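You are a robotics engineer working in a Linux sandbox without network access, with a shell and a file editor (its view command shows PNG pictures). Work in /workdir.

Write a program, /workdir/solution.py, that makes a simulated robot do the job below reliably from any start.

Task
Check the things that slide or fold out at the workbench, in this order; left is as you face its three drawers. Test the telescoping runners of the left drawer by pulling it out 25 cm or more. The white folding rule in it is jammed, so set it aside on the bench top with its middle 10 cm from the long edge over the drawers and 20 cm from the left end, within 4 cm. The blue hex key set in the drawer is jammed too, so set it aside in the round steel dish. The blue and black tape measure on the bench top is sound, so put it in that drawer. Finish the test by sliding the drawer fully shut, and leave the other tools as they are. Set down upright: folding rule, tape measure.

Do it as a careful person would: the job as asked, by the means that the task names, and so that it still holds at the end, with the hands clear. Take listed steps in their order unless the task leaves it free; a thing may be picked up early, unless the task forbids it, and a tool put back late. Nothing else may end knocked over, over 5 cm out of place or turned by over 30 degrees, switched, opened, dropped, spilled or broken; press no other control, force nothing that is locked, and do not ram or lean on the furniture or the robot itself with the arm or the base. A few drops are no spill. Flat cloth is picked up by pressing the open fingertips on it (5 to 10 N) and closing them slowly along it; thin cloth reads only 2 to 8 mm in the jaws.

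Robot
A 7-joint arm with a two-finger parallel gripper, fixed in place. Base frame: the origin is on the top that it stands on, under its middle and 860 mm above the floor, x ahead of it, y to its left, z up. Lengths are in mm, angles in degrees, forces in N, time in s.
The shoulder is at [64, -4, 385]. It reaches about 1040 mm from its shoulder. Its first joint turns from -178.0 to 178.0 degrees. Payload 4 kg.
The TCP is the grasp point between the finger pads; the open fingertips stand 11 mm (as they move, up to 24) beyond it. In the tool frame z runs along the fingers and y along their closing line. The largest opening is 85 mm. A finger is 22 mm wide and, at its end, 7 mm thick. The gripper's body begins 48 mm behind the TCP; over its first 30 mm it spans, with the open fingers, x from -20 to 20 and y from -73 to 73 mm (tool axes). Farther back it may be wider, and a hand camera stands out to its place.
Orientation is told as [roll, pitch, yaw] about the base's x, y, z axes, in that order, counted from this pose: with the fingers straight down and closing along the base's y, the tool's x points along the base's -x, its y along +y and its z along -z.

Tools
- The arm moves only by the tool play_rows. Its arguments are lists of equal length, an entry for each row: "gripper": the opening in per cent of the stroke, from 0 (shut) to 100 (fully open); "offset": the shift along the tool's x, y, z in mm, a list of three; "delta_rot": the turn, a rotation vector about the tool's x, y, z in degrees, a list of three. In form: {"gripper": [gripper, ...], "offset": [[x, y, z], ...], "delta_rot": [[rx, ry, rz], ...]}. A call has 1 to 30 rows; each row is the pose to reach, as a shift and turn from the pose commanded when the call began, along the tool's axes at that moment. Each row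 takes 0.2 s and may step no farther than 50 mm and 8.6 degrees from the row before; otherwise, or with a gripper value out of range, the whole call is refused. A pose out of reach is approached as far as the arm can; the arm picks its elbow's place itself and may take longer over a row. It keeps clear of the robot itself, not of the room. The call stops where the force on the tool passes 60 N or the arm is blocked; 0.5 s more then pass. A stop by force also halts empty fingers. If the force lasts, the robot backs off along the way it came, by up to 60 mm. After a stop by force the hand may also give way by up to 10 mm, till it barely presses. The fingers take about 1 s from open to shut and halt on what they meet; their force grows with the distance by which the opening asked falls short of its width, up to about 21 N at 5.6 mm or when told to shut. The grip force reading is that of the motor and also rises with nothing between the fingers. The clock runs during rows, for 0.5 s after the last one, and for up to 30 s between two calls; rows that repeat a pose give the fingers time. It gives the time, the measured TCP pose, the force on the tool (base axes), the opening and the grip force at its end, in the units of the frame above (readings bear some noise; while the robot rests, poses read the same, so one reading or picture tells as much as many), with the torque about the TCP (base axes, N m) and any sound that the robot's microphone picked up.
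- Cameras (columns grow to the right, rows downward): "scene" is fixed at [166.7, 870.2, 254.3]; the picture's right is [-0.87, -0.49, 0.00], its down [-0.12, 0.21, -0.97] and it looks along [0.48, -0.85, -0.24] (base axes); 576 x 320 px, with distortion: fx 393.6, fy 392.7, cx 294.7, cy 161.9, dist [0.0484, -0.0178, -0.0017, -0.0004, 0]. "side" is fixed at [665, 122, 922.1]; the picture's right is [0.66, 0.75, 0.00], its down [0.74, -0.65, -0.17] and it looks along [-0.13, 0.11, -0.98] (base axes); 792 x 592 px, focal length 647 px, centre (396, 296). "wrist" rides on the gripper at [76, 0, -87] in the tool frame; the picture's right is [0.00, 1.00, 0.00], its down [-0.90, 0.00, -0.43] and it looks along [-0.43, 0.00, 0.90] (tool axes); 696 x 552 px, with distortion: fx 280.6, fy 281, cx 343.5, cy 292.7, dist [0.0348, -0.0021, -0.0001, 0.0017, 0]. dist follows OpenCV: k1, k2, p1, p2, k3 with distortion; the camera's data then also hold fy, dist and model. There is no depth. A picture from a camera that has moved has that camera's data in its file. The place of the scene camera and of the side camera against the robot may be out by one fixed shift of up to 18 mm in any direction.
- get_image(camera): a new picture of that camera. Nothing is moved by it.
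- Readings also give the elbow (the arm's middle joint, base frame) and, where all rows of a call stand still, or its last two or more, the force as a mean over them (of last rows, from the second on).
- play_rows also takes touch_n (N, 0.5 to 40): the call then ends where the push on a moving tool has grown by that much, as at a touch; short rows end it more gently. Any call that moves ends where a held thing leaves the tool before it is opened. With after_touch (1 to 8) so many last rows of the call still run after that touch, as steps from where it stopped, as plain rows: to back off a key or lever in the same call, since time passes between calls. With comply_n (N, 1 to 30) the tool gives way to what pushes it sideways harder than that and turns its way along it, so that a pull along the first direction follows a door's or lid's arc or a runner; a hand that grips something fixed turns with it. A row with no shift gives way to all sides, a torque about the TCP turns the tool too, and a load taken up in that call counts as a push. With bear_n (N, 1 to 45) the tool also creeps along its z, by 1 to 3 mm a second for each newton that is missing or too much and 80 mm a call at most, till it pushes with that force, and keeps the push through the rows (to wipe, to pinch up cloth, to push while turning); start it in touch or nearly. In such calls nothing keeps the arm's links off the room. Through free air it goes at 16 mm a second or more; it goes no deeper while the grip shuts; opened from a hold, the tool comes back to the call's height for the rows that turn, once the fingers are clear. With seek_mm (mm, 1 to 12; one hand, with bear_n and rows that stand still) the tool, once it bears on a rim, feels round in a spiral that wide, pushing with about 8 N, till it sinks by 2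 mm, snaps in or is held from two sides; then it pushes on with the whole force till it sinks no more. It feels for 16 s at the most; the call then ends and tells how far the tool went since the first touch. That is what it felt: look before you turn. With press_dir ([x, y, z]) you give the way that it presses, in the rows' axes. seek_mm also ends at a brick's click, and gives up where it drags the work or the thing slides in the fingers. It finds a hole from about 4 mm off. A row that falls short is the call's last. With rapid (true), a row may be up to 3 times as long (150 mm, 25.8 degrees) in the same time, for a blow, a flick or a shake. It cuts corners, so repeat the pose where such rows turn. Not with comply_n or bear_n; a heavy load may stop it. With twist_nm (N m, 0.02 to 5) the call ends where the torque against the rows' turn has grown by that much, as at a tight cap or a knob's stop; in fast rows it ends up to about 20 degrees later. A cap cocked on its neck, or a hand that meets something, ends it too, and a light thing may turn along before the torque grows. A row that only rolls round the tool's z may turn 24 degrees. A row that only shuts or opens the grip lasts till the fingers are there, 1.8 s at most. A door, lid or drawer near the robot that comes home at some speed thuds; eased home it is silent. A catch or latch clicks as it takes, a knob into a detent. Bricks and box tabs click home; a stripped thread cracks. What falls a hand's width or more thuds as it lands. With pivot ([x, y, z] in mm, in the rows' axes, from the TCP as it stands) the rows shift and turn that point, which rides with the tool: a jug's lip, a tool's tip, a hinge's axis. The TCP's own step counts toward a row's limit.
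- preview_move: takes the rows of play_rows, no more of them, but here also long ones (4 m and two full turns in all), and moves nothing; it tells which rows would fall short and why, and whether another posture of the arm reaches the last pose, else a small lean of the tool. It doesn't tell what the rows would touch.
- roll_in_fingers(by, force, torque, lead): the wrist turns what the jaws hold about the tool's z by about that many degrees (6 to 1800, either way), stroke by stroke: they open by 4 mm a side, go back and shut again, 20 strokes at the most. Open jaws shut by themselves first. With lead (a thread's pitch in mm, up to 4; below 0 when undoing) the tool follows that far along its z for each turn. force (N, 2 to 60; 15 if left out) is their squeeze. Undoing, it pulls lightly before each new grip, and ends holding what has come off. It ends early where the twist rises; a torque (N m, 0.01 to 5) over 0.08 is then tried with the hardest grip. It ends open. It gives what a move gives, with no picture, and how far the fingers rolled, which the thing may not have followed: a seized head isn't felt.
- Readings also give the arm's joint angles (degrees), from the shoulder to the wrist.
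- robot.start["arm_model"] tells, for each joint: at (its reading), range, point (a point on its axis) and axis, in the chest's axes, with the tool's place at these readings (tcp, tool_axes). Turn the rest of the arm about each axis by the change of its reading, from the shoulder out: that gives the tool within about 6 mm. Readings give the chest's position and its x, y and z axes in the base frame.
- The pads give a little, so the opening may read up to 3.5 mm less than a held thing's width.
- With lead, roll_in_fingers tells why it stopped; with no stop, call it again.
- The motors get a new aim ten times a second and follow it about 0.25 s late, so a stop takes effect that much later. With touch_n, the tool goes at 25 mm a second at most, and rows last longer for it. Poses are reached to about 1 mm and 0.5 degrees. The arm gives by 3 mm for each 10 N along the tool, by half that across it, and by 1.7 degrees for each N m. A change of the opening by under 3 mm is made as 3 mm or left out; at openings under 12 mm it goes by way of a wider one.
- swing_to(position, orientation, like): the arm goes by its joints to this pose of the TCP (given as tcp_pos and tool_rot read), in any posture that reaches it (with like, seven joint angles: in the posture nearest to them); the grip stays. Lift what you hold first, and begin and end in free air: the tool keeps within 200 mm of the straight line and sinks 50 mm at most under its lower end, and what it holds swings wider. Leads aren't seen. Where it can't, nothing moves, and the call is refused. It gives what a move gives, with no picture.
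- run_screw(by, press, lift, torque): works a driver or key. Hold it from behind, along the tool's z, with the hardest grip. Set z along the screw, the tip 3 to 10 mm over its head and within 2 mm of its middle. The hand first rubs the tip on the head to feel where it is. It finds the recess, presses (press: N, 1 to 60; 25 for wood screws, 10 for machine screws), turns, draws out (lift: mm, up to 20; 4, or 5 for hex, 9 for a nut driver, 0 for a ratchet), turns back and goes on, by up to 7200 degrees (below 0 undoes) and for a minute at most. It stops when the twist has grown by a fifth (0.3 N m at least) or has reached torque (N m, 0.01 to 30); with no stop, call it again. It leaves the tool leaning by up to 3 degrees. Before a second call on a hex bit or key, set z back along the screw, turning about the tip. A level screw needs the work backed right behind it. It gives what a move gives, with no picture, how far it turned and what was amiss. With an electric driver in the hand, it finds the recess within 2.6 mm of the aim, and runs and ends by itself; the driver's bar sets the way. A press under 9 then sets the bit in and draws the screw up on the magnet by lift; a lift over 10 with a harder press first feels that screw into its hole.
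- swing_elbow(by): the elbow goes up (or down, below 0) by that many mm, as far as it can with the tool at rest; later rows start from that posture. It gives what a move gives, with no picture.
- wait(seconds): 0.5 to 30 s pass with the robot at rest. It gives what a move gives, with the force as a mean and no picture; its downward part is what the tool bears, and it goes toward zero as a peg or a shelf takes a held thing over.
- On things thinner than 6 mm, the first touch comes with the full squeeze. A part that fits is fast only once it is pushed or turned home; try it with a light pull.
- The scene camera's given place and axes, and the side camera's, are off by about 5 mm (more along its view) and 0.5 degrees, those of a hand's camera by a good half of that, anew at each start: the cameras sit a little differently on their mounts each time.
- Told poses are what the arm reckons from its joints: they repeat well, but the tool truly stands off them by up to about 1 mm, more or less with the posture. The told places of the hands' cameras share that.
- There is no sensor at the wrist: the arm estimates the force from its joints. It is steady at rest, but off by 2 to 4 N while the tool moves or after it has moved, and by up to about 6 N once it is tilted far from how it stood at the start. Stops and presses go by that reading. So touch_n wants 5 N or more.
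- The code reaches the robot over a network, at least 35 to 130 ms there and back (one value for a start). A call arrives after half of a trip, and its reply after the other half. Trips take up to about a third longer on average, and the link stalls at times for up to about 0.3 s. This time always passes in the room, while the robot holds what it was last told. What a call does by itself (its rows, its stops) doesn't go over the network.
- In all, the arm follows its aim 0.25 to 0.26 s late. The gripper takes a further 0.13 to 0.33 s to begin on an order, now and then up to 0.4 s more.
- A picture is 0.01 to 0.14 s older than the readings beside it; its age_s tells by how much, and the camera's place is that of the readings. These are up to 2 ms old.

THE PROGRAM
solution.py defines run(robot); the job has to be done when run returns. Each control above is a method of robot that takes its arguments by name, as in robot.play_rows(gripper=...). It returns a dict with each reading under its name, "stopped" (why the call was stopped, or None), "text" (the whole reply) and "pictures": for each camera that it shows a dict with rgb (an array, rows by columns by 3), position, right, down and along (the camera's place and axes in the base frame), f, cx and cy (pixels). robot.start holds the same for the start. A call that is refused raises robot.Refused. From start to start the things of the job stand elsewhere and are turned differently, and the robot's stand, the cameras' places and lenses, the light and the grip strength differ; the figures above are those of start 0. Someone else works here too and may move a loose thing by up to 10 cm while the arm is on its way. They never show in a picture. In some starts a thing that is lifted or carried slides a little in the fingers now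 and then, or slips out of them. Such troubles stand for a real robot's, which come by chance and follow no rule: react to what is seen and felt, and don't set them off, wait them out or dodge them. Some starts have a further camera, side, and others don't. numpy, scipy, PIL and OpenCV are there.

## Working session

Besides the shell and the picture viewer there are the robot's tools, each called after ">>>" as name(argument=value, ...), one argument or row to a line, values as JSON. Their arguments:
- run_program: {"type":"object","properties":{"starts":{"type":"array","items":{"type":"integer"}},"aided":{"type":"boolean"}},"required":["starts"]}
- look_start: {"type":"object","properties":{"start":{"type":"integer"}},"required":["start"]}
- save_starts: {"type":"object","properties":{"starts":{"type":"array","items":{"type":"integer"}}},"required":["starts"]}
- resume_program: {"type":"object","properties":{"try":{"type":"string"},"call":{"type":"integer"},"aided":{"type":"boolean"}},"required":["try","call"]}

Start 0 reads:
time_s: 0.0
tcp_pos: [344.9, 335.3, 259.7]
tool_rot: [-0.1, 0.1, 0.0]
ft_force: [0.0, 0.0, 0.0]
moment: [0.0, 0.0, 0.0]
opening: 85.2
grasp_force: 0.0
joint angles: [43.9, 27.3, -8.0, 100.2, 4.5, 52.9, 126.2]
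elbow: [201.9, 130.1, 759.1]
chest position: [-0.1, 0.1, 384.8]
chest axes: [[1.0, -0.0004, 0.0], [0.0004, 1.0, 0.0], [0.0, 0.0, 1.0]]
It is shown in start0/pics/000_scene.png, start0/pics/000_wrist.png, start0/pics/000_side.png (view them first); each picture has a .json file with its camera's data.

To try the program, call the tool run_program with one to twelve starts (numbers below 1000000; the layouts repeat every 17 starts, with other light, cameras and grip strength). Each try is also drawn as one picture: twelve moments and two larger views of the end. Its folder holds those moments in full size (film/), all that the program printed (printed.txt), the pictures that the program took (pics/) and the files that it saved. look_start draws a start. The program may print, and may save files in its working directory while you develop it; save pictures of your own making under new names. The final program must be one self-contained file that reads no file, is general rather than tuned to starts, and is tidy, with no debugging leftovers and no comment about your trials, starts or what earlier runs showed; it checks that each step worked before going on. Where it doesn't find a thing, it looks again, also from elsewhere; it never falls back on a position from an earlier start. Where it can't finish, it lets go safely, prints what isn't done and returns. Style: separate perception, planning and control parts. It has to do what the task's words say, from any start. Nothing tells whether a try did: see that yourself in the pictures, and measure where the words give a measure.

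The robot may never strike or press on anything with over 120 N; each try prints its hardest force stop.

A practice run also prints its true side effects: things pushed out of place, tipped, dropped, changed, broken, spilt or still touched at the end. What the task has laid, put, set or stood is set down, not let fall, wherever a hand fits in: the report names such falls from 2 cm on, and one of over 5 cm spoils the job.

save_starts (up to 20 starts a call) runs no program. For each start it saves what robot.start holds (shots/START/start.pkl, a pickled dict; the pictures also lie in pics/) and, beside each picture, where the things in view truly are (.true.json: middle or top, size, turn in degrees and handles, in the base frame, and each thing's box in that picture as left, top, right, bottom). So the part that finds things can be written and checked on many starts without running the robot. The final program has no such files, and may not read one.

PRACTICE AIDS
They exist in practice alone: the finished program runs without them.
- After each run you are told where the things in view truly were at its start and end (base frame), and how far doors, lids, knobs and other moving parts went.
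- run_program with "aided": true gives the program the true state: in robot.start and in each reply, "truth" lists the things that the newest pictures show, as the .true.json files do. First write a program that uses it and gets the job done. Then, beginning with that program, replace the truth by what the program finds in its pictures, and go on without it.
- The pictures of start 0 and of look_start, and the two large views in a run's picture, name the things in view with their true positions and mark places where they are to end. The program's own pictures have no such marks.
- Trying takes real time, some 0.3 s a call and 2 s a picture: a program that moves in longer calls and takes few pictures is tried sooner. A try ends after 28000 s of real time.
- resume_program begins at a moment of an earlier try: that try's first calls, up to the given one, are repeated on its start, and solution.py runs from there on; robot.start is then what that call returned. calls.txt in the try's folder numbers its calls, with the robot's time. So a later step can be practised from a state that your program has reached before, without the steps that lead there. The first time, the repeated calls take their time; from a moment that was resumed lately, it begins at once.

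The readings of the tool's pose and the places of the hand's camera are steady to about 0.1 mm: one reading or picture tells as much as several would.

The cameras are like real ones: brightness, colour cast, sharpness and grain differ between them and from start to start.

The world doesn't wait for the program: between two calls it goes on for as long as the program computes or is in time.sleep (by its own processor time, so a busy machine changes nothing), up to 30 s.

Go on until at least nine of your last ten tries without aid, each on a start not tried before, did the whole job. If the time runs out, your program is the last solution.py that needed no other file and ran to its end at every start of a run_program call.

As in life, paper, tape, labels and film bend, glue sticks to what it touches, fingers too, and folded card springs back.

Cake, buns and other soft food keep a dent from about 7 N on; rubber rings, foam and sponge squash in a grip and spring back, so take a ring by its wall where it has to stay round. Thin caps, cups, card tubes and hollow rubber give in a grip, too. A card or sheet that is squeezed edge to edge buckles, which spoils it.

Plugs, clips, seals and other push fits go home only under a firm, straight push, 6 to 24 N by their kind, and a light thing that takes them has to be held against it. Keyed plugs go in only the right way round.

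```bash
cd /workdir; ls -laR . | head -50; nproc; free -g; python3 -c "import cv2, scipy, numpy, sys; print(cv2.__version__, scipy.__version__, numpy.__version__, sys.version)"; pip list 2>/dev/null
```

```text
.:
total 16
drwxr-xr-x  4 agent agent 4096 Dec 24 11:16 .
drwxr-xr-x 22 root  root  4096 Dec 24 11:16 ..
drwxr-xr-x  2 agent agent 4096 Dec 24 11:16 pics
drwxr-xr-x  3 agent agent 4096 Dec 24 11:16 start0

./pics:
total 8
drwxr-xr-x 2 agent agent 4096 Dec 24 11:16 .
drwxr-xr-x 4 agent agent 4096 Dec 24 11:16 ..

./start0:
total 12
drwxr-xr-x 3 agent agent 4096 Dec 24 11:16 .
drwxr-xr-x 4 agent agent 4096 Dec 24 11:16 ..
drwxr-xr-x 2 agent agent 4096 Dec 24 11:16 pics

./start0/pics:
total 1464
drwxr-xr-x 2 agent agent   4096 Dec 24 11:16 .
drwxr-xr-x 3 agent agent   4096 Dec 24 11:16 ..
-rw-r--r-- 1 agent agent    274 Jan  1  1970 000_scene.json
-rw-r--r-- 1 agent agent 282391 Jan  1  1970 000_scene.png
-rw-r--r-- 1 agent agent    192 Jan  1  1970 000_side.json
-rw-r--r-- 1 agent agent 694288 Jan  1  1970 000_side.png
-rw-r--r-- 1 agent agent    273 Jan  1  1970 000_wrist.json
-rw-r--r-- 1 agent agent 498974 Jan  1  1970 000_wrist.png
2
               total        used        free      shared  buff/cache   available
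Mem:               3           0           3           0           0           3
Swap:              0           0           0
4.12.0 1.16.1 2.3.5 3.13.15 (main, Aug  5 2026, 12:25:43) [GCC 15.3.0]
```

View /workdir/start0/pics/000_scene.png

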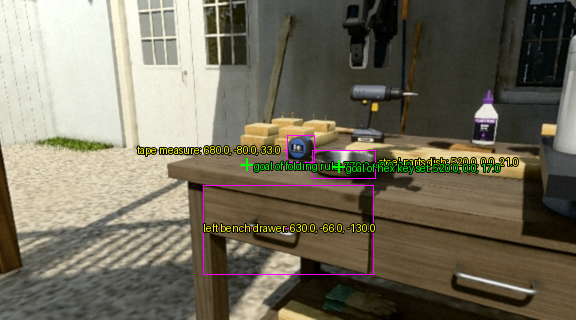

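View /workdir/start0/pics/000_wrist.png

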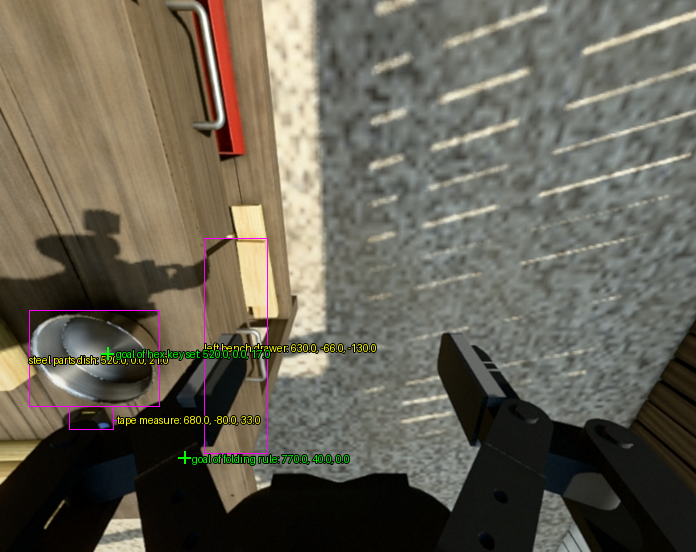

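View /workdir/start0/pics/000_side.png

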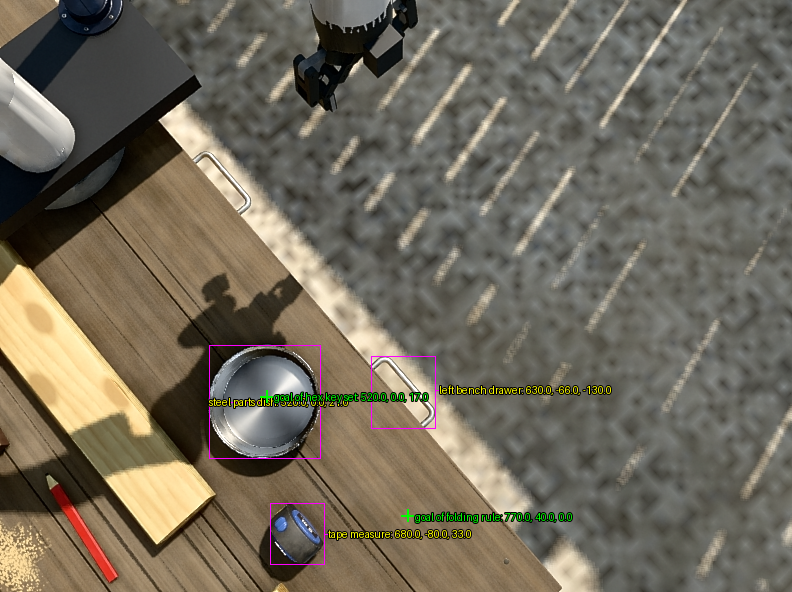

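>>> save_starts(
  starts=[0,1,2,3,4,5,6,7,8,9,10,11,12,13,14,15,16],
)

```text
shots/0: start.pkl, pics/000_scene.true.json, pics/000_wrist.true.json, pics/000_side.true.json
shots/1: start.pkl, pics/000_scene.true.json, pics/000_wrist.true.json, pics/000_side.true.json
shots/2: start.pkl, pics/000_scene.true.json, pics/000_wrist.true.json, pics/000_side.true.json
shots/3: start.pkl, pics/000_scene.true.json, pics/000_wrist.true.json, pics/000_side.true.json
shots/4: start.pkl, pics/000_scene.true.json, pics/000_wrist.true.json, pics/000_side.true.json
shots/5: start.pkl, pics/000_scene.true.json, pics/000_wrist.true.json, pics/000_side.true.json
shots/6: start.pkl, pics/000_scene.true.json, pics/000_wrist.true.json, pics/000_side.true.json
shots/7: start.pkl, pics/000_scene.true.json, pics/000_wrist.true.json, pics/000_side.true.json
shots/8: start.pkl, pics/000_scene.true.json, pics/000_wrist.true.json, pics/000_side.true.json
shots/9: start.pkl, pics/000_scene.true.json, pics/000_wrist.true.json, pics/000_side.true.json
shots/10: start.pkl, pics/000_scene.true.json, pics/000_wrist.true.json, pics/000_side.true.json
shots/11: start.pkl, pics/000_scene.true.json, pics/000_wrist.true.json, pics/000_side.true.json
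shots/12: start.pkl, pics/000_scene.true.json, pics/000_wrist.true.json, pics/000_side.true.json
shots/13: start.pkl, pics/000_scene.true.json, pics/000_wrist.true.json, pics/000_side.true.json
shots/14: start.pkl, pics/000_scene.true.json, pics/000_wrist.true.json, pics/000_side.true.json
shots/15: start.pkl, pics/000_scene.true.json, pics/000_wrist.true.json, pics/000_side.true.json
shots/16: start.pkl, pics/000_scene.true.json, pics/000_wrist.true.json, pics/000_side.true.json
```

```bash
cd /workdir; cat start0/pics/*.json
```

```text
{"position": [166.7, 870.2, 254.3], "right": [-0.872, -0.4895, 0.0], "down": [-0.1153, 0.2053, -0.9719], "along": [0.4758, -0.8475, -0.2354], "f": 393.6, "cx": 294.7, "cy": 161.9, "fy": 392.7, "dist": [0.0484, -0.0178, -0.0017, -0.0004, 0], "model": "radial", "age_s": 0.04}{"position": [665.0, 122.0, 922.1], "right": [0.6595, 0.7517, 0.0], "down": [0.7404, -0.6495, -0.1728], "along": [-0.1299, 0.114, -0.985], "f": 646.7, "cx": 396.0, "cy": 296.0, "age_s": 0.046}{"position": [268.8, 335.0, 347.4], "right": [0.0003, 1.0, -0.0002], "down": [0.9034, -0.0002, 0.4287], "along": [0.4287, -0.0002, -0.9034], "f": 280.6, "cx": 343.5, "cy": 292.7, "fy": 281.0, "dist": [0.0348, -0.0021, -0.0001, 0.0017, 0], "model": "radial", "age_s": 0.029}
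```

```bash
cd /workdir; ls shots/0 shots/0/pics; for f in shots/0/pics/*.true.json; do echo $f; cat $f; echo; done; python3 -c "
import pickle
s=pickle.load(open('shots/0/start.pkl','rb'))
for k,v in s.items():
    if k=='pictures':
        for c,p in v.items(): print(c,{a:(b if a!='rgb' else b.shape) for a,b in p.items()})
    else: print(k,repr(v))
"
```

```text
shots/0:
pics
start.pkl

shots/0/pics:
000_scene.json
000_scene.png
000_scene.true.json
000_side.json
000_side.png
000_side.true.json
000_wrist.json
000_wrist.png
000_wrist.true.json
shots/0/pics/000_scene.true.json
{"time_s": 0.0, "things": [{"name": "left bench drawer", "centre": [630.0, -66.0, -130.0], "handles": [[630.0, 168.0, -109.0]], "moves": "slides", "axis": [0.0, 1.0, 0.0], "now": 0.0, "shut_open": [0.0, 330.0], "box": [203, 185, 373, 274]}, {"name": "steel parts dish", "centre": [520.0, 0.0, 21.0], "size": [150.0, 146.0, 42.0], "yaw": 180.0, "tilt": 0, "foot_top_z": [0.0, 42.0], "box": [312, 150, 375, 178]}, {"name": "tape measure", "centre": [680.0, -80.0, 33.0], "size": [72.0, 32.0, 67.0], "yaw": 180.0, "tilt": 1, "foot_top_z": [0.0, 67.0], "box": [287, 135, 314, 162]}]}
shots/0/pics/000_side.true.json
{"time_s": 0.0, "things": [{"name": "left bench drawer", "centre": [630.0, -66.0, -130.0], "handles": [[630.0, 168.0, -109.0]], "moves": "slides", "axis": [0.0, 1.0, 0.0], "now": 0.0, "shut_open": [0.0, 330.0], "box": [371, 356, 435, 428]}, {"name": "steel parts dish", "centre": [520.0, 0.0, 21.0], "size": [150.0, 146.0, 42.0], "yaw": 180.0, "tilt": 0, "foot_top_z": [0.0, 42.0], "box": [209, 345, 320, 458]}, {"name": "tape measure", "centre": [680.0, -80.0, 33.0], "size": [72.0, 32.0, 67.0], "yaw": 180.0, "tilt": 1, "foot_top_z": [0.0, 67.0], "box": [270, 503, 324, 564]}]}
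shots/0/pics/000_wrist.true.json
{"time_s": 0.0, "things": [{"name": "left bench drawer", "centre": [630.0, -66.0, -130.0], "handles": [[630.0, 168.0, -109.0]], "moves": "slides", "axis": [0.0, 1.0, 0.0], "now": 0.0, "shut_open": [0.0, 330.0], "box": [204, 238, 267, 453]}, {"name": "steel parts dish", "centre": [520.0, 0.0, 21.0], "size": [150.0, 146.0, 42.0], "yaw": 180.0, "tilt": 0, "foot_top_z": [0.0, 42.0], "box": [29, 310, 159, 406]}, {"name": "tape measure", "centre": [680.0, -80.0, 33.0], "size": [72.0, 32.0, 67.0], "yaw": 180.0, "tilt": 1, "foot_top_z": [0.0, 67.0], "box": [69, 406, 113, 429]}]}
stopped None
text 'time_s: 0.0\ntcp_pos: [344.9, 335.3, 259.7]\ntool_rot: [-0.1, 0.1, 0.0]\nft_force: [0.0, 0.0, 0.0]\nmoment: [0.0, 0.0, 0.0]\nopening: 85.2\ngrasp_force: 0.0\njoint angles: [43.9, 27.3, -8.0, 100.2, 4.5, 52.9, 126.2]\nelbow: [201.9, 130.1, 759.1]\nchest position: [-0.1, 0.1, 384.8]\nchest axes: [[1.0, -0.0004, 0.0], [0.0004, 1.0, 0.0], [0.0, 0.0, 1.0]]'
time_s 0.0
tcp_pos [344.9, 335.3, 259.7]
tool_rot [-0.1, 0.1, 0.0]
ft_force [0.0, 0.0, 0.0]
moment [0.0, 0.0, 0.0]
opening 85.2
grasp_force 0.0
joint angles [43.9, 27.3, -8.0, 100.2, 4.5, 52.9, 126.2]
elbow [201.9, 130.1, 759.1]
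chest position [-0.1, 0.1, 384.8]
chest axes [[1.0, -0.0004, 0.0], [0.0004, 1.0, 0.0], [0.0, 0.0, 1.0]]
scene {'position': array([166.7, 870.2, 254.3]), 'right': array([-0.872 , -0.4895,  0.    ]), 'down': array([-0.1153,  0.2053, -0.9719]), 'along': array([ 0.4758, -0.8475, -0.2354]), 'f': 393.6, 'cx': 294.7, 'cy': 161.9, 'fy': 392.7, 'dist': array([ 0.0484, -0.0178, -0.0017, -0.0004,  0.    ]), 'model': 'radial', 'age_s': 0.04, 'rgb': (320, 576, 3)}
wrist {'position': array([268.8, 335. , 347.4]), 'right': array([ 3.e-04,  1.e+00, -2.e-04]), 'down': array([ 9.034e-01, -2.000e-04,  4.287e-01]), 'along': array([ 4.287e-01, -2.000e-04, -9.034e-01]), 'f': 280.6, 'cx': 343.5, 'cy': 292.7, 'fy': 281.0, 'dist': array([ 0.0348, -0.0021, -0.0001,  0.0017,  0.    ]), 'model': 'radial', 'age_s': 0.029, 'rgb': (552, 696, 3)}
side {'position': array([665. , 122. , 922.1]), 'right': array([0.6595, 0.7517, 0.    ]), 'down': array([ 0.7404, -0.6495, -0.1728]), 'along': array([-0.1299,  0.114 , -0.985 ]), 'f': 646.7, 'cx': 396.0, 'cy': 296.0, 'age_s': 0.046, 'rgb': (592, 792, 3)}
arm_model {'at': [43.92, 27.34, -7.96, 100.17, 4.54, 52.92, 126.23], 'range': [[-175.0, 175.0], [-126.0, 126.0], [-175.0, 175.0], [2.0, 145.0], [-175.0, 175.0], [-117.0, 117.0], [-175.0, 175.0]], 'point': [[60.0, 0.0, -128.3], [63.7, -3.9, 0.0], [137.8, 58.6, 186.9], [202.4, 129.6, 374.2], [295.6, 267.5, 248.6], [345.3, 335.7, 184.5], [344.9, 335.6, 17.1]], 'axis': [[0.0, 0.0, 1.0], [-0.6937, 0.7203, 0.0], [-0.3309, -0.3186, -0.8883], [-0.7755, 0.6281, 0.0636], [-0.4708, -0.6425, 0.6046], [-0.8064, 0.5914, 0.0006], [0.0017, 0.0013, 1.0]], 'slides': [False, False, False, False, False, False, False], 'tcp': [344.7, 335.4, -125.0], 'tool_axes': [[-1.0, 0.0004, 0.0017], [0.0004, 1.0, -0.0013], [-0.0017, -0.0013, -1.0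]]}
```

```bash
cd /workdir; python3 -c "
import pickle,json,glob
for i in range(17):
    s=pickle.load(open(f'shots/{i}/start.pkl','rb'))
    print(i,s['tcp_pos'],s['tool_rot'],{c:(p['rgb'].shape[:2],[round(x) for x in p['position']],round(p['f'])) for c,p in s['pictures'].items()})
    seen={}
    for f in glob.glob(f'shots/{i}/pics/*.true.json'):
        d=json.load(open(f))
        for t in (d if isinstance(d,list) else d.get('things',d)):
            if isinstance(t,dict):
                t.pop('box',None); seen[t['name']]=t
    for t in seen.values(): print('    ',t)
"
```

```text
0 [344.9, 335.3, 259.7] [-0.1, 0.1, 0.0] {'scene': ((320, 576), [167, 870, 254], 394), 'wrist': ((552, 696), [269, 335, 347], 281), 'side': ((592, 792), [665, 122, 922], 647)}
     {'name': 'left bench drawer', 'centre': [630.0, -66.0, -130.0], 'handles': [[630.0, 168.0, -109.0]], 'moves': 'slides', 'axis': [0.0, 1.0, 0.0], 'now': 0.0, 'shut_open': [0.0, 330.0]}
     {'name': 'steel parts dish', 'centre': [520.0, 0.0, 21.0], 'size': [150.0, 146.0, 42.0], 'yaw': 180.0, 'tilt': 0, 'foot_top_z': [0.0, 42.0]}
     {'name': 'tape measure', 'centre': [680.0, -80.0, 33.0], 'size': [72.0, 32.0, 67.0], 'yaw': 180.0, 'tilt': 1, 'foot_top_z': [0.0, 67.0]}
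1 [359.3, 405.5, 188.2] [0.0, 0.0, 0.0] {'scene': ((320, 576), [1378, 241, 267], 428), 'wrist': ((552, 696), [283, 405, 276], 281), 'side': ((592, 792), [435, -40, 905], 711)}
     {'name': 'left bench drawer', 'centre': [630.0, -66.0, -130.0], 'handles': [[630.0, 168.0, -109.0]], 'moves': 'slides', 'axis': [0.0, 1.0, 0.0], 'now': 0.0, 'shut_open': [0.0, 330.0]}
     {'name': 'steel parts dish', 'centre': [520.0, 0.0, 21.0], 'size': [150.0, 146.0, 42.0], 'yaw': 180.0, 'tilt': 0, 'foot_top_z': [0.0, 42.0]}
     {'name': 'tape measure', 'centre': [680.0, -80.0, 33.0], 'size': [72.0, 32.0, 67.0], 'yaw': 180.0, 'tilt': 1, 'foot_top_z': [0.0, 67.0]}
2 [279.8, 354.0, 227.7] [0.0, 0.0, 0.0] {'scene': ((320, 576), [240, 869, 411], 395), 'wrist': ((552, 696), [203, 354, 315], 281), 'side': ((592, 792), [366, -15, 907], 682)}
     {'name': 'left bench drawer', 'centre': [580.0, -66.0, -130.0], 'handles': [[580.0, 168.0, -109.0]], 'moves': 'slides', 'axis': [0.0, 1.0, 0.0], 'now': 0.0, 'shut_open': [0.0, 330.0]}
     {'name': 'steel parts dish', 'centre': [470.0, 0.0, 21.0], 'size': [150.0, 146.0, 42.0], 'yaw': 180.0, 'tilt': 0, 'foot_top_z': [0.0, 42.0]}
     {'name': 'tape measure', 'centre': [630.0, -80.0, 33.0], 'size': [72.0, 32.0, 67.0], 'yaw': 180.0, 'tilt': 1, 'foot_top_z': [0.0, 67.0]}
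3 [617.7, -111.6, 194.0] [0.0, -0.1, 0.0] {'scene': ((320, 576), [1423, 280, 261], 348), 'wrist': ((552, 696), [541, -111, 281], 281), 'side': ((592, 792), [752, 377, 878], 793)}
     {'name': 'left bench drawer', 'centre': [680.0, -66.0, -130.0], 'handles': [[680.0, 168.0, -109.0]], 'moves': 'slides', 'axis': [0.0, 1.0, 0.0], 'now': 0.0, 'shut_open': [0.0, 330.0]}
     {'name': 'steel parts dish', 'centre': [570.0, 0.0, 21.0], 'size': [150.0, 146.0, 42.0], 'yaw': 180.0, 'tilt': 0, 'foot_top_z': [0.0, 42.0]}
     {'name': 'tape measure', 'centre': [730.0, -80.0, 33.0], 'size': [72.0, 32.0, 67.0], 'yaw': 180.0, 'tilt': 1, 'foot_top_z': [0.0, 67.0]}
     {'name': 'marking pencil', 'centre': [531.0, -300.0, 4.0], 'size': [168.0, 14.0, 8.0], 'yaw': 176.0, 'tilt': 0, 'foot_top_z': [0.0, 8.0]}
     {'name': 'perch foot with nails', 'centre': [810.0, -280.0, 34.0], 'size': [280.0, 89.0, 68.0], 'yaw': -90.0, 'tilt': 0, 'foot_top_z': [0.0, 68.0]}
     {'name': 'drill direction switch', 'centre': [667.0, -424.0, 140.0], 'handles': [[664.0, -402.0, 140.0]], 'moves': 'slides', 'axis': [0.14, -0.99, 0.0], 'now': 0.0, 'shut_open': [0.0, 8.0]}
     {'name': 'right nail', 'centre': [788.0, -362.0, 82.0], 'moves': 'slides', 'axis': [0.0, 0.0, -1.0], 'now': 0.0, 'shut_open': [0.0, 24.0]}
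     {'name': 'drill chuck', 'centre': [569.0, -442.0, 165.0], 'moves': 'turns', 'axis': [-0.99, -0.14, 0.0], 'pivot': [588.0, -439.0, 165.0], 'now': 0.0, 'shut_open': [0.0, 360.0]}
     {'name': 'cordless drill', 'centre': [654.0, -430.0, 96.0], 'size': [131.0, 68.0, 192.0], 'yaw': -172.0, 'tilt': 0, 'foot_top_z': [0.0, 192.0]}
     {'name': 'left nail', 'centre': [832.0, -362.0, 82.0], 'moves': 'slides', 'axis': [0.0, 0.0, -1.0], 'now': 0.0, 'shut_open': [0.0, 24.0]}
     {'name': 'short perch rail', 'centre': [310.0, -185.0, 19.0], 'size': [620.0, 89.0, 38.0], 'yaw': -179.0, 'tilt': 0, 'foot_top_z': [0.0, 38.0]}
     {'name': 'perch foot with screws', 'centre': [940.0, -280.0, 34.0], 'size': [280.0, 89.0, 68.0], 'yaw': -90.0, 'tilt': 0, 'foot_top_z': [0.0, 68.0]}
     {'name': 'right screw', 'centre': [918.0, -362.0, 83.0], 'moves': 'slides', 'axis': [0.0, 0.0, -1.0], 'now': 0.0, 'shut_open': [0.0, 28.0]}
     {'name': 'sanding block', 'centre': [320.0, -335.0, 15.0], 'size': [110.0, 62.0, 30.0], 'yaw': 174.0, 'tilt': 0, 'foot_top_z': [0.0, 30.0]}
     {'name': 'wing nut', 'centre': [370.0, -430.0, 10.0], 'size': [38.0, 12.0, 19.0], 'yaw': 180.0, 'tilt': 0, 'foot_top_z': [0.0, 19.0]}
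4 [525.2, -167.4, 280.4] [0.0, 0.0, 0.0] {'scene': ((320, 576), [876, 849, 401], 337), 'wrist': ((552, 696), [449, -167, 368], 281), 'side': ((592, 792), [675, 75, 919], 709)}
     {'name': 'left bench drawer', 'centre': [630.0, -66.0, -130.0], 'handles': [[630.0, 168.0, -109.0]], 'moves': 'slides', 'axis': [0.0, 1.0, 0.0], 'now': 0.0, 'shut_open': [0.0, 330.0]}
     {'name': 'steel parts dish', 'centre': [520.0, 0.0, 21.0], 'size': [150.0, 146.0, 42.0], 'yaw': 180.0, 'tilt': 0, 'foot_top_z': [0.0, 42.0]}
     {'name': 'tape measure', 'centre': [680.0, -80.0, 33.0], 'size': [72.0, 32.0, 67.0], 'yaw': 180.0, 'tilt': 1, 'foot_top_z': [0.0, 67.0]}
     {'name': 'drill chuck', 'centre': [520.0, -441.0, 165.0], 'moves': 'turns', 'axis': [-0.99, -0.14, 0.0], 'pivot': [539.0, -439.0, 165.0], 'now': 0.0, 'shut_open': [0.0, 360.0]}
     {'name': 'drill direction switch', 'centre': [617.0, -424.0, 140.0], 'handles': [[614.0, -402.0, 140.0]], 'moves': 'slides', 'axis': [0.14, -0.99, 0.0], 'now': 0.0, 'shut_open': [0.0, 8.0]}
     {'name': 'marking pencil', 'centre': [481.0, -300.0, 4.0], 'size': [168.0, 14.0, 8.0], 'yaw': 176.0, 'tilt': 0, 'foot_top_z': [0.0, 8.0]}
     {'name': 'drill trigger', 'centre': [589.0, -432.0, 121.0], 'handles': [[579.0, -433.0, 120.0]], 'moves': 'slides', 'axis': [0.99, 0.14, 0.0], 'now': -0.0, 'shut_open': [0.0, 8.0]}
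     {'name': 'cordless drill', 'centre': [604.0, -429.0, 96.0], 'size': [131.0, 68.0, 192.0], 'yaw': -172.0, 'tilt': 0, 'foot_top_z': [0.0, 192.0]}
     {'name': 'perch foot with nails', 'centre': [760.0, -280.0, 34.0], 'size': [280.0, 89.0, 68.0], 'yaw': -90.0, 'tilt': 0, 'foot_top_z': [0.0, 68.0]}
     {'name': 'short perch rail', 'centre': [260.0, -185.0, 19.0], 'size': [620.0, 89.0, 38.0], 'yaw': -179.0, 'tilt': 0, 'foot_top_z': [0.0, 38.0]}
     {'name': 'sanding block', 'centre': [270.0, -335.0, 15.0], 'size': [110.0, 62.0, 30.0], 'yaw': 174.0, 'tilt': 0, 'foot_top_z': [0.0, 30.0]}
     {'name': 'wing nut', 'centre': [320.0, -430.0, 10.0], 'size': [38.0, 12.0, 19.0], 'yaw': 180.0, 'tilt': 0, 'foot_top_z': [0.0, 19.0]}
     {'name': 'right screw', 'centre': [868.0, -362.0, 83.0], 'moves': 'slides', 'axis': [0.0, 0.0, -1.0], 'now': 0.0, 'shut_open': [0.0, 28.0]}
5 [536.6, 87.6, 262.5] [0.0, 0.0, 0.1] {'scene': ((320, 576), [-96, 651, 273], 419), 'wrist': ((552, 696), [460, 87, 350], 281), 'side': ((592, 792), [630, 392, 884], 763)}
     {'name': 'left bench drawer', 'centre': [630.0, -66.0, -130.0], 'handles': [[630.0, 168.0, -109.0]], 'moves': 'slides', 'axis': [0.0, 1.0, 0.0], 'now': 0.0, 'shut_open': [0.0, 330.0]}
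     {'name': 'steel parts dish', 'centre': [520.0, 0.0, 21.0], 'size': [150.0, 146.0, 42.0], 'yaw': 180.0, 'tilt': 0, 'foot_top_z': [0.0, 42.0]}
     {'name': 'tape measure', 'centre': [680.0, -80.0, 33.0], 'size': [72.0, 32.0, 67.0], 'yaw': 180.0, 'tilt': 1, 'foot_top_z': [0.0, 67.0]}
6 [448.8, 212.1, 267.1] [0.0, -0.2, -0.2] {'scene': ((320, 576), [491, 962, 256], 356), 'wrist': ((552, 696), [372, 212, 355], 281), 'side': ((592, 792), [734, 14, 902], 738)}
     {'name': 'left bench drawer', 'centre': [630.0, -66.0, -130.0], 'handles': [[630.0, 168.0, -109.0]], 'moves': 'slides', 'axis': [0.0, 1.0, 0.0], 'now': 0.0, 'shut_open': [0.0, 330.0]}
     {'name': 'steel parts dish', 'centre': [520.0, 0.0, 21.0], 'size': [150.0, 146.0, 42.0], 'yaw': 180.0, 'tilt': 0, 'foot_top_z': [0.0, 42.0]}
     {'name': 'tape measure', 'centre': [680.0, -80.0, 33.0], 'size': [72.0, 32.0, 67.0], 'yaw': 180.0, 'tilt': 1, 'foot_top_z': [0.0, 67.0]}
7 [267.1, 423.5, 252.2] [0.0, -0.1, -0.1] {'scene': ((320, 576), [1382, 326, 240], 359), 'wrist': ((552, 696), [190, 424, 340], 281), 'side': ((592, 792), [555, -31, 933], 652)}
     {'name': 'left bench drawer', 'centre': [630.0, -66.0, -130.0], 'handles': [[630.0, 168.0, -109.0]], 'moves': 'slides', 'axis': [0.0, 1.0, 0.0], 'now': 0.0, 'shut_open': [0.0, 330.0]}
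     {'name': 'steel parts dish', 'centre': [520.0, 0.0, 21.0], 'size': [150.0, 146.0, 42.0], 'yaw': 180.0, 'tilt': 0, 'foot_top_z': [0.0, 42.0]}
     {'name': 'tape measure', 'centre': [680.0, -80.0, 33.0], 'size': [72.0, 32.0, 67.0], 'yaw': 180.0, 'tilt': 1, 'foot_top_z': [0.0, 67.0]}
8 [529.4, -121.0, 261.6] [0.0, 0.1, 0.0] {'scene': ((320, 576), [273, 927, 200], 379), 'wrist': ((552, 696), [453, -121, 349], 281), 'side': ((592, 792), [700, 37, 912], 702)}
     {'name': 'left bench drawer', 'centre': [630.0, -66.0, -130.0], 'handles': [[630.0, 168.0, -109.0]], 'moves': 'slides', 'axis': [0.0, 1.0, 0.0], 'now': 0.0, 'shut_open': [0.0, 330.0]}
     {'name': 'steel parts dish', 'centre': [520.0, 0.0, 21.0], 'size': [150.0, 146.0, 42.0], 'yaw': 180.0, 'tilt': 0, 'foot_top_z': [0.0, 42.0]}
     {'name': 'tape measure', 'centre': [680.0, -80.0, 33.0], 'size': [72.0, 32.0, 67.0], 'yaw': 180.0, 'tilt': 1, 'foot_top_z': [0.0, 67.0]}
     {'name': 'marking pencil', 'centre': [481.0, -300.0, 4.0], 'size': [168.0, 14.0, 8.0], 'yaw': 176.0, 'tilt': 0, 'foot_top_z': [0.0, 8.0]}
     {'name': 'drill chuck', 'centre': [519.0, -442.0, 165.0], 'moves': 'turns', 'axis': [-0.99, -0.14, 0.0], 'pivot': [538.0, -439.0, 165.0], 'now': 0.0, 'shut_open': [0.0, 360.0]}
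     {'name': 'drill direction switch', 'centre': [617.0, -424.0, 140.0], 'handles': [[614.0, -402.0, 140.0]], 'moves': 'slides', 'axis': [0.14, -0.99, 0.0], 'now': 0.0, 'shut_open': [0.0, 8.0]}
     {'name': 'drill trigger', 'centre': [588.0, -432.0, 121.0], 'handles': [[579.0, -433.0, 120.0]], 'moves': 'slides', 'axis': [0.99, 0.14, 0.0], 'now': -0.0, 'shut_open': [0.0, 8.0]}
     {'name': 'cordless drill', 'centre': [604.0, -430.0, 96.0], 'size': [131.0, 68.0, 192.0], 'yaw': -172.0, 'tilt': 0, 'foot_top_z': [0.0, 192.0]}
     {'name': 'perch foot with nails', 'centre': [760.0, -280.0, 34.0], 'size': [280.0, 89.0, 68.0], 'yaw': -90.0, 'tilt': 0, 'foot_top_z': [0.0, 68.0]}
     {'name': 'right nail', 'centre': [738.0, -362.0, 82.0], 'moves': 'slides', 'axis': [0.0, 0.0, -1.0], 'now': 0.0, 'shut_open': [0.0, 24.0]}
     {'name': 'short perch rail', 'centre': [260.0, -185.0, 19.0], 'size': [620.0, 89.0, 38.0], 'yaw': -179.0, 'tilt': 0, 'foot_top_z': [0.0, 38.0]}
     {'name': 'sanding block', 'centre': [270.0, -335.0, 15.0], 'size': [110.0, 62.0, 30.0], 'yaw': 174.0, 'tilt': 0, 'foot_top_z': [0.0, 30.0]}
9 [515.6, 190.3, 218.1] [0.0, 0.0, 0.0] {'scene': ((320, 576), [1292, 536, 208], 399), 'wrist': ((552, 696), [439, 191, 306], 281), 'side': ((592, 792), [812, -34, 873], 675)}
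     {'name': 'left bench drawer', 'centre': [630.0, -66.0, -130.0], 'handles': [[630.0, 168.0, -109.0]], 'moves': 'slides', 'axis': [0.0, 1.0, 0.0], 'now': 0.0, 'shut_open': [0.0, 330.0]}
     {'name': 'steel parts dish', 'centre': [520.0, 0.0, 21.0], 'size': [150.0, 146.0, 42.0], 'yaw': 180.0, 'tilt': 0, 'foot_top_z': [0.0, 42.0]}
     {'name': 'tape measure', 'centre': [680.0, -80.0, 33.0], 'size': [72.0, 32.0, 67.0], 'yaw': 180.0, 'tilt': 1, 'foot_top_z': [0.0, 67.0]}
10 [575.8, 72.1, 217.2] [0.0, -0.1, 0.0] {'scene': ((320, 576), [-86, 593, 403], 428), 'wrist': ((552, 696), [499, 72, 304], 281), 'side': ((592, 792), [585, 296, 912], 628)}
     {'name': 'left bench drawer', 'centre': [630.0, -66.0, -130.0], 'handles': [[630.0, 168.0, -109.0]], 'moves': 'slides', 'axis': [0.0, 1.0, 0.0], 'now': 0.0, 'shut_open': [0.0, 330.0]}
     {'name': 'steel parts dish', 'centre': [520.0, 0.0, 21.0], 'size': [150.0, 146.0, 42.0], 'yaw': 180.0, 'tilt': 0, 'foot_top_z': [0.0, 42.0]}
     {'name': 'tape measure', 'centre': [680.0, -80.0, 33.0], 'size': [72.0, 32.0, 67.0], 'yaw': 180.0, 'tilt': 1, 'foot_top_z': [0.0, 67.0]}
     {'name': 'marking pencil', 'centre': [481.0, -300.0, 4.0], 'size': [168.0, 14.0, 8.0], 'yaw': 176.0, 'tilt': 0, 'foot_top_z': [0.0, 8.0]}
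     {'name': 'perch foot with nails', 'centre': [760.0, -280.0, 34.0], 'size': [280.0, 89.0, 68.0], 'yaw': -90.0, 'tilt': 0, 'foot_top_z': [0.0, 68.0]}
11 [217.6, 411.7, 267.8] [0.0, 0.0, 0.0] {'scene': ((320, 576), [1334, 211, 426], 428), 'wrist': ((552, 696), [141, 412, 355], 281), 'side': ((592, 792), [628, 181, 954], 550)}
     {'name': 'left bench drawer', 'centre': [630.0, -66.0, -130.0], 'handles': [[630.0, 168.0, -109.0]], 'moves': 'slides', 'axis': [0.0, 1.0, 0.0], 'now': 0.0, 'shut_open': [0.0, 330.0]}
     {'name': 'workbench', 'top': [170.0, -245.0, 0.0], 'size': [1560.0, 730.0], 'yaw': 180.0}
     {'name': 'steel parts dish', 'centre': [520.0, 0.0, 21.0], 'size': [150.0, 146.0, 42.0], 'yaw': 180.0, 'tilt': 0, 'foot_top_z': [0.0, 42.0]}
     {'name': 'tape measure', 'centre': [680.0, -80.0, 33.0], 'size': [72.0, 32.0, 67.0], 'yaw': 180.0, 'tilt': 1, 'foot_top_z': [0.0, 67.0]}
12 [404.9, 185.3, 220.2] [0.0, 0.0, 0.0] {'scene': ((320, 576), [-90, 604, 380], 428), 'wrist': ((552, 696), [329, 185, 308], 281), 'side': ((592, 792), [658, 300, 905], 729)}
     {'name': 'left bench drawer', 'centre': [630.0, -66.0, -130.0], 'handles': [[630.0, 168.0, -109.0]], 'moves': 'slides', 'axis': [0.0, 1.0, 0.0], 'now': 0.0, 'shut_open': [0.0, 330.0]}
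     {'name': 'steel parts dish', 'centre': [520.0, 0.0, 21.0], 'size': [150.0, 146.0, 42.0], 'yaw': 180.0, 'tilt': 0, 'foot_top_z': [0.0, 42.0]}
     {'name': 'tape measure', 'centre': [680.0, -80.0, 33.0], 'size': [72.0, 32.0, 67.0], 'yaw': 180.0, 'tilt': 1, 'foot_top_z': [0.0, 67.0]}
     {'name': 'short perch rail', 'centre': [260.0, -185.0, 19.0], 'size': [620.0, 89.0, 38.0], 'yaw': -179.0, 'tilt': 0, 'foot_top_z': [0.0, 38.0]}
13 [398.3, 130.6, 210.2] [0.0, 0.0, 0.0] {'scene': ((320, 576), [-40, 650, 404], 428), 'wrist': ((552, 696), [322, 130, 298], 281), 'side': ((592, 792), [716, 277, 900], 696)}
     {'name': 'left bench drawer', 'centre': [630.0, -66.0, -130.0], 'handles': [[630.0, 168.0, -109.0]], 'moves': 'slides', 'axis': [0.0, 1.0, 0.0], 'now': 0.0, 'shut_open': [0.0, 330.0]}
     {'name': 'steel parts dish', 'centre': [520.0, 0.0, 21.0], 'size': [150.0, 146.0, 42.0], 'yaw': 180.0, 'tilt': 0, 'foot_top_z': [0.0, 42.0]}
     {'name': 'tape measure', 'centre': [680.0, -80.0, 33.0], 'size': [72.0, 32.0, 67.0], 'yaw': 180.0, 'tilt': 1, 'foot_top_z': [0.0, 67.0]}
     {'name': 'short perch rail', 'centre': [260.0, -185.0, 19.0], 'size': [620.0, 89.0, 38.0], 'yaw': -179.0, 'tilt': 0, 'foot_top_z': [0.0, 38.0]}
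14 [575.0, -131.3, 201.0] [0.0, 0.0, 0.0] {'scene': ((320, 576), [410, 964, 230], 359), 'wrist': ((552, 696), [499, -131, 289], 281), 'side': ((592, 792), [696, 232, 901], 676)}
     {'name': 'left bench drawer', 'centre': [580.0, -66.0, -130.0], 'handles': [[580.0, 168.0, -109.0]], 'moves': 'slides', 'axis': [0.0, 1.0, 0.0], 'now': 0.0, 'shut_open': [0.0, 330.0]}
     {'name': 'steel parts dish', 'centre': [470.0, 0.0, 21.0], 'size': [150.0, 146.0, 42.0], 'yaw': 180.0, 'tilt': 0, 'foot_top_z': [0.0, 42.0]}
     {'name': 'tape measure', 'centre': [630.0, -80.0, 33.0], 'size': [72.0, 32.0, 67.0], 'yaw': 180.0, 'tilt': 1, 'foot_top_z': [0.0, 67.0]}
     {'name': 'perch foot with nails', 'centre': [710.0, -280.0, 34.0], 'size': [280.0, 89.0, 68.0], 'yaw': -90.0, 'tilt': 0, 'foot_top_z': [0.0, 68.0]}
     {'name': 'right nail', 'centre': [688.0, -362.0, 82.0], 'moves': 'slides', 'axis': [0.0, 0.0, -1.0], 'now': 0.0, 'shut_open': [0.0, 24.0]}
     {'name': 'marking pencil', 'centre': [431.0, -300.0, 4.0], 'size': [168.0, 14.0, 8.0], 'yaw': 176.0, 'tilt': 0, 'foot_top_z': [0.0, 8.0]}
     {'name': 'left nail', 'centre': [732.0, -362.0, 82.0], 'moves': 'slides', 'axis': [0.0, 0.0, -1.0], 'now': 0.0, 'shut_open': [0.0, 24.0]}
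     {'name': 'drill trigger', 'centre': [539.0, -432.0, 121.0], 'handles': [[529.0, -433.0, 120.0]], 'moves': 'slides', 'axis': [0.99, 0.14, 0.0], 'now': -0.0, 'shut_open': [0.0, 8.0]}
     {'name': 'cordless drill', 'centre': [554.0, -429.0, 96.0], 'size': [131.0, 68.0, 192.0], 'yaw': -172.0, 'tilt': 0, 'foot_top_z': [0.0, 192.0]}
     {'name': 'drill chuck', 'centre': [470.0, -441.0, 165.0], 'moves': 'turns', 'axis': [-0.99, -0.14, 0.0], 'pivot': [489.0, -439.0, 165.0], 'now': 0.0, 'shut_open': [0.0, 360.0]}
     {'name': 'perch foot with screws', 'centre': [840.0, -280.0, 34.0], 'size': [280.0, 89.0, 68.0], 'yaw': -90.0, 'tilt': 0, 'foot_top_z': [0.0, 68.0]}
     {'name': 'short perch rail', 'centre': [210.0, -185.0, 19.0], 'size': [620.0, 89.0, 38.0], 'yaw': -179.0, 'tilt': 0, 'foot_top_z': [0.0, 38.0]}
     {'name': 'sanding block', 'centre': [220.0, -335.0, 15.0], 'size': [110.0, 62.0, 30.0], 'yaw': 174.0, 'tilt': 0, 'foot_top_z': [0.0, 30.0]}
15 [392.8, 345.4, 217.6] [0.0, 0.0, 0.0] {'scene': ((320, 576), [1363, 316, 275], 349), 'wrist': ((552, 696), [316, 346, 305], 281), 'side': ((592, 792), [697, 50, 914], 701)}
     {'name': 'left bench drawer', 'centre': [630.0, -66.0, -130.0], 'handles': [[630.0, 168.0, -109.0]], 'moves': 'slides', 'axis': [0.0, 1.0, 0.0], 'now': 0.0, 'shut_open': [0.0, 330.0]}
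     {'name': 'steel parts dish', 'centre': [520.0, 0.0, 21.0], 'size': [150.0, 146.0, 42.0], 'yaw': 180.0, 'tilt': 0, 'foot_top_z': [0.0, 42.0]}
     {'name': 'tape measure', 'centre': [680.0, -80.0, 33.0], 'size': [72.0, 32.0, 67.0], 'yaw': 180.0, 'tilt': 1, 'foot_top_z': [0.0, 67.0]}
16 [188.5, 391.9, 262.1] [0.0, 0.0, 0.0] {'scene': ((320, 576), [-181, 662, 230], 428), 'wrist': ((552, 696), [112, 392, 349], 281), 'side': ((592, 792), [737, -91, 873], 589)}
     {'name': 'left bench drawer', 'centre': [580.0, -66.0, -130.0], 'handles': [[580.0, 168.0, -109.0]], 'moves': 'slides', 'axis': [0.0, 1.0, 0.0], 'now': 0.0, 'shut_open': [0.0, 330.0]}
     {'name': 'workbench', 'top': [120.0, -245.0, 0.0], 'size': [1560.0, 730.0], 'yaw': 180.0}
     {'name': 'steel parts dish', 'centre': [470.0, 0.0, 21.0], 'size': [150.0, 146.0, 42.0], 'yaw': 180.0, 'tilt': 0, 'foot_top_z': [0.0, 42.0]}
     {'name': 'tape measure', 'centre': [630.0, -80.0, 33.0], 'size': [72.0, 32.0, 67.0], 'yaw': 180.0, 'tilt': 1, 'foot_top_z': [0.0, 67.0]}
```

```bash
cd /workdir; mkdir -p view; python3 -c "
import pickle,cv2,numpy as np
for cam,sc,cols in (('scene',0.8,4),('wrist',0.55,5),('side',0.5,5)):
    ims=[]
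    for i in range(17):
        s=pickle.load(open(f'shots/{i}/start.pkl','rb'))
        im=s['pictures'][cam]['rgb'][:,:,::-1].copy()
        im=cv2.resize(im,None,fx=sc,fy=sc,interpolation=cv2.INTER_AREA)
        cv2.putText(im,str(i),(5,20),0,0.7,(0,255,255),2)
        ims.append(im)
    while len(ims)%cols: ims.append(np.zeros_like(ims[0]))
    cv2.imwrite(f'view/all_{cam}.png',np.vstack([np.hstack(ims[j:j+cols]) for j in range(0,len(ims),cols)]))
"
```

```text
(no output)
```

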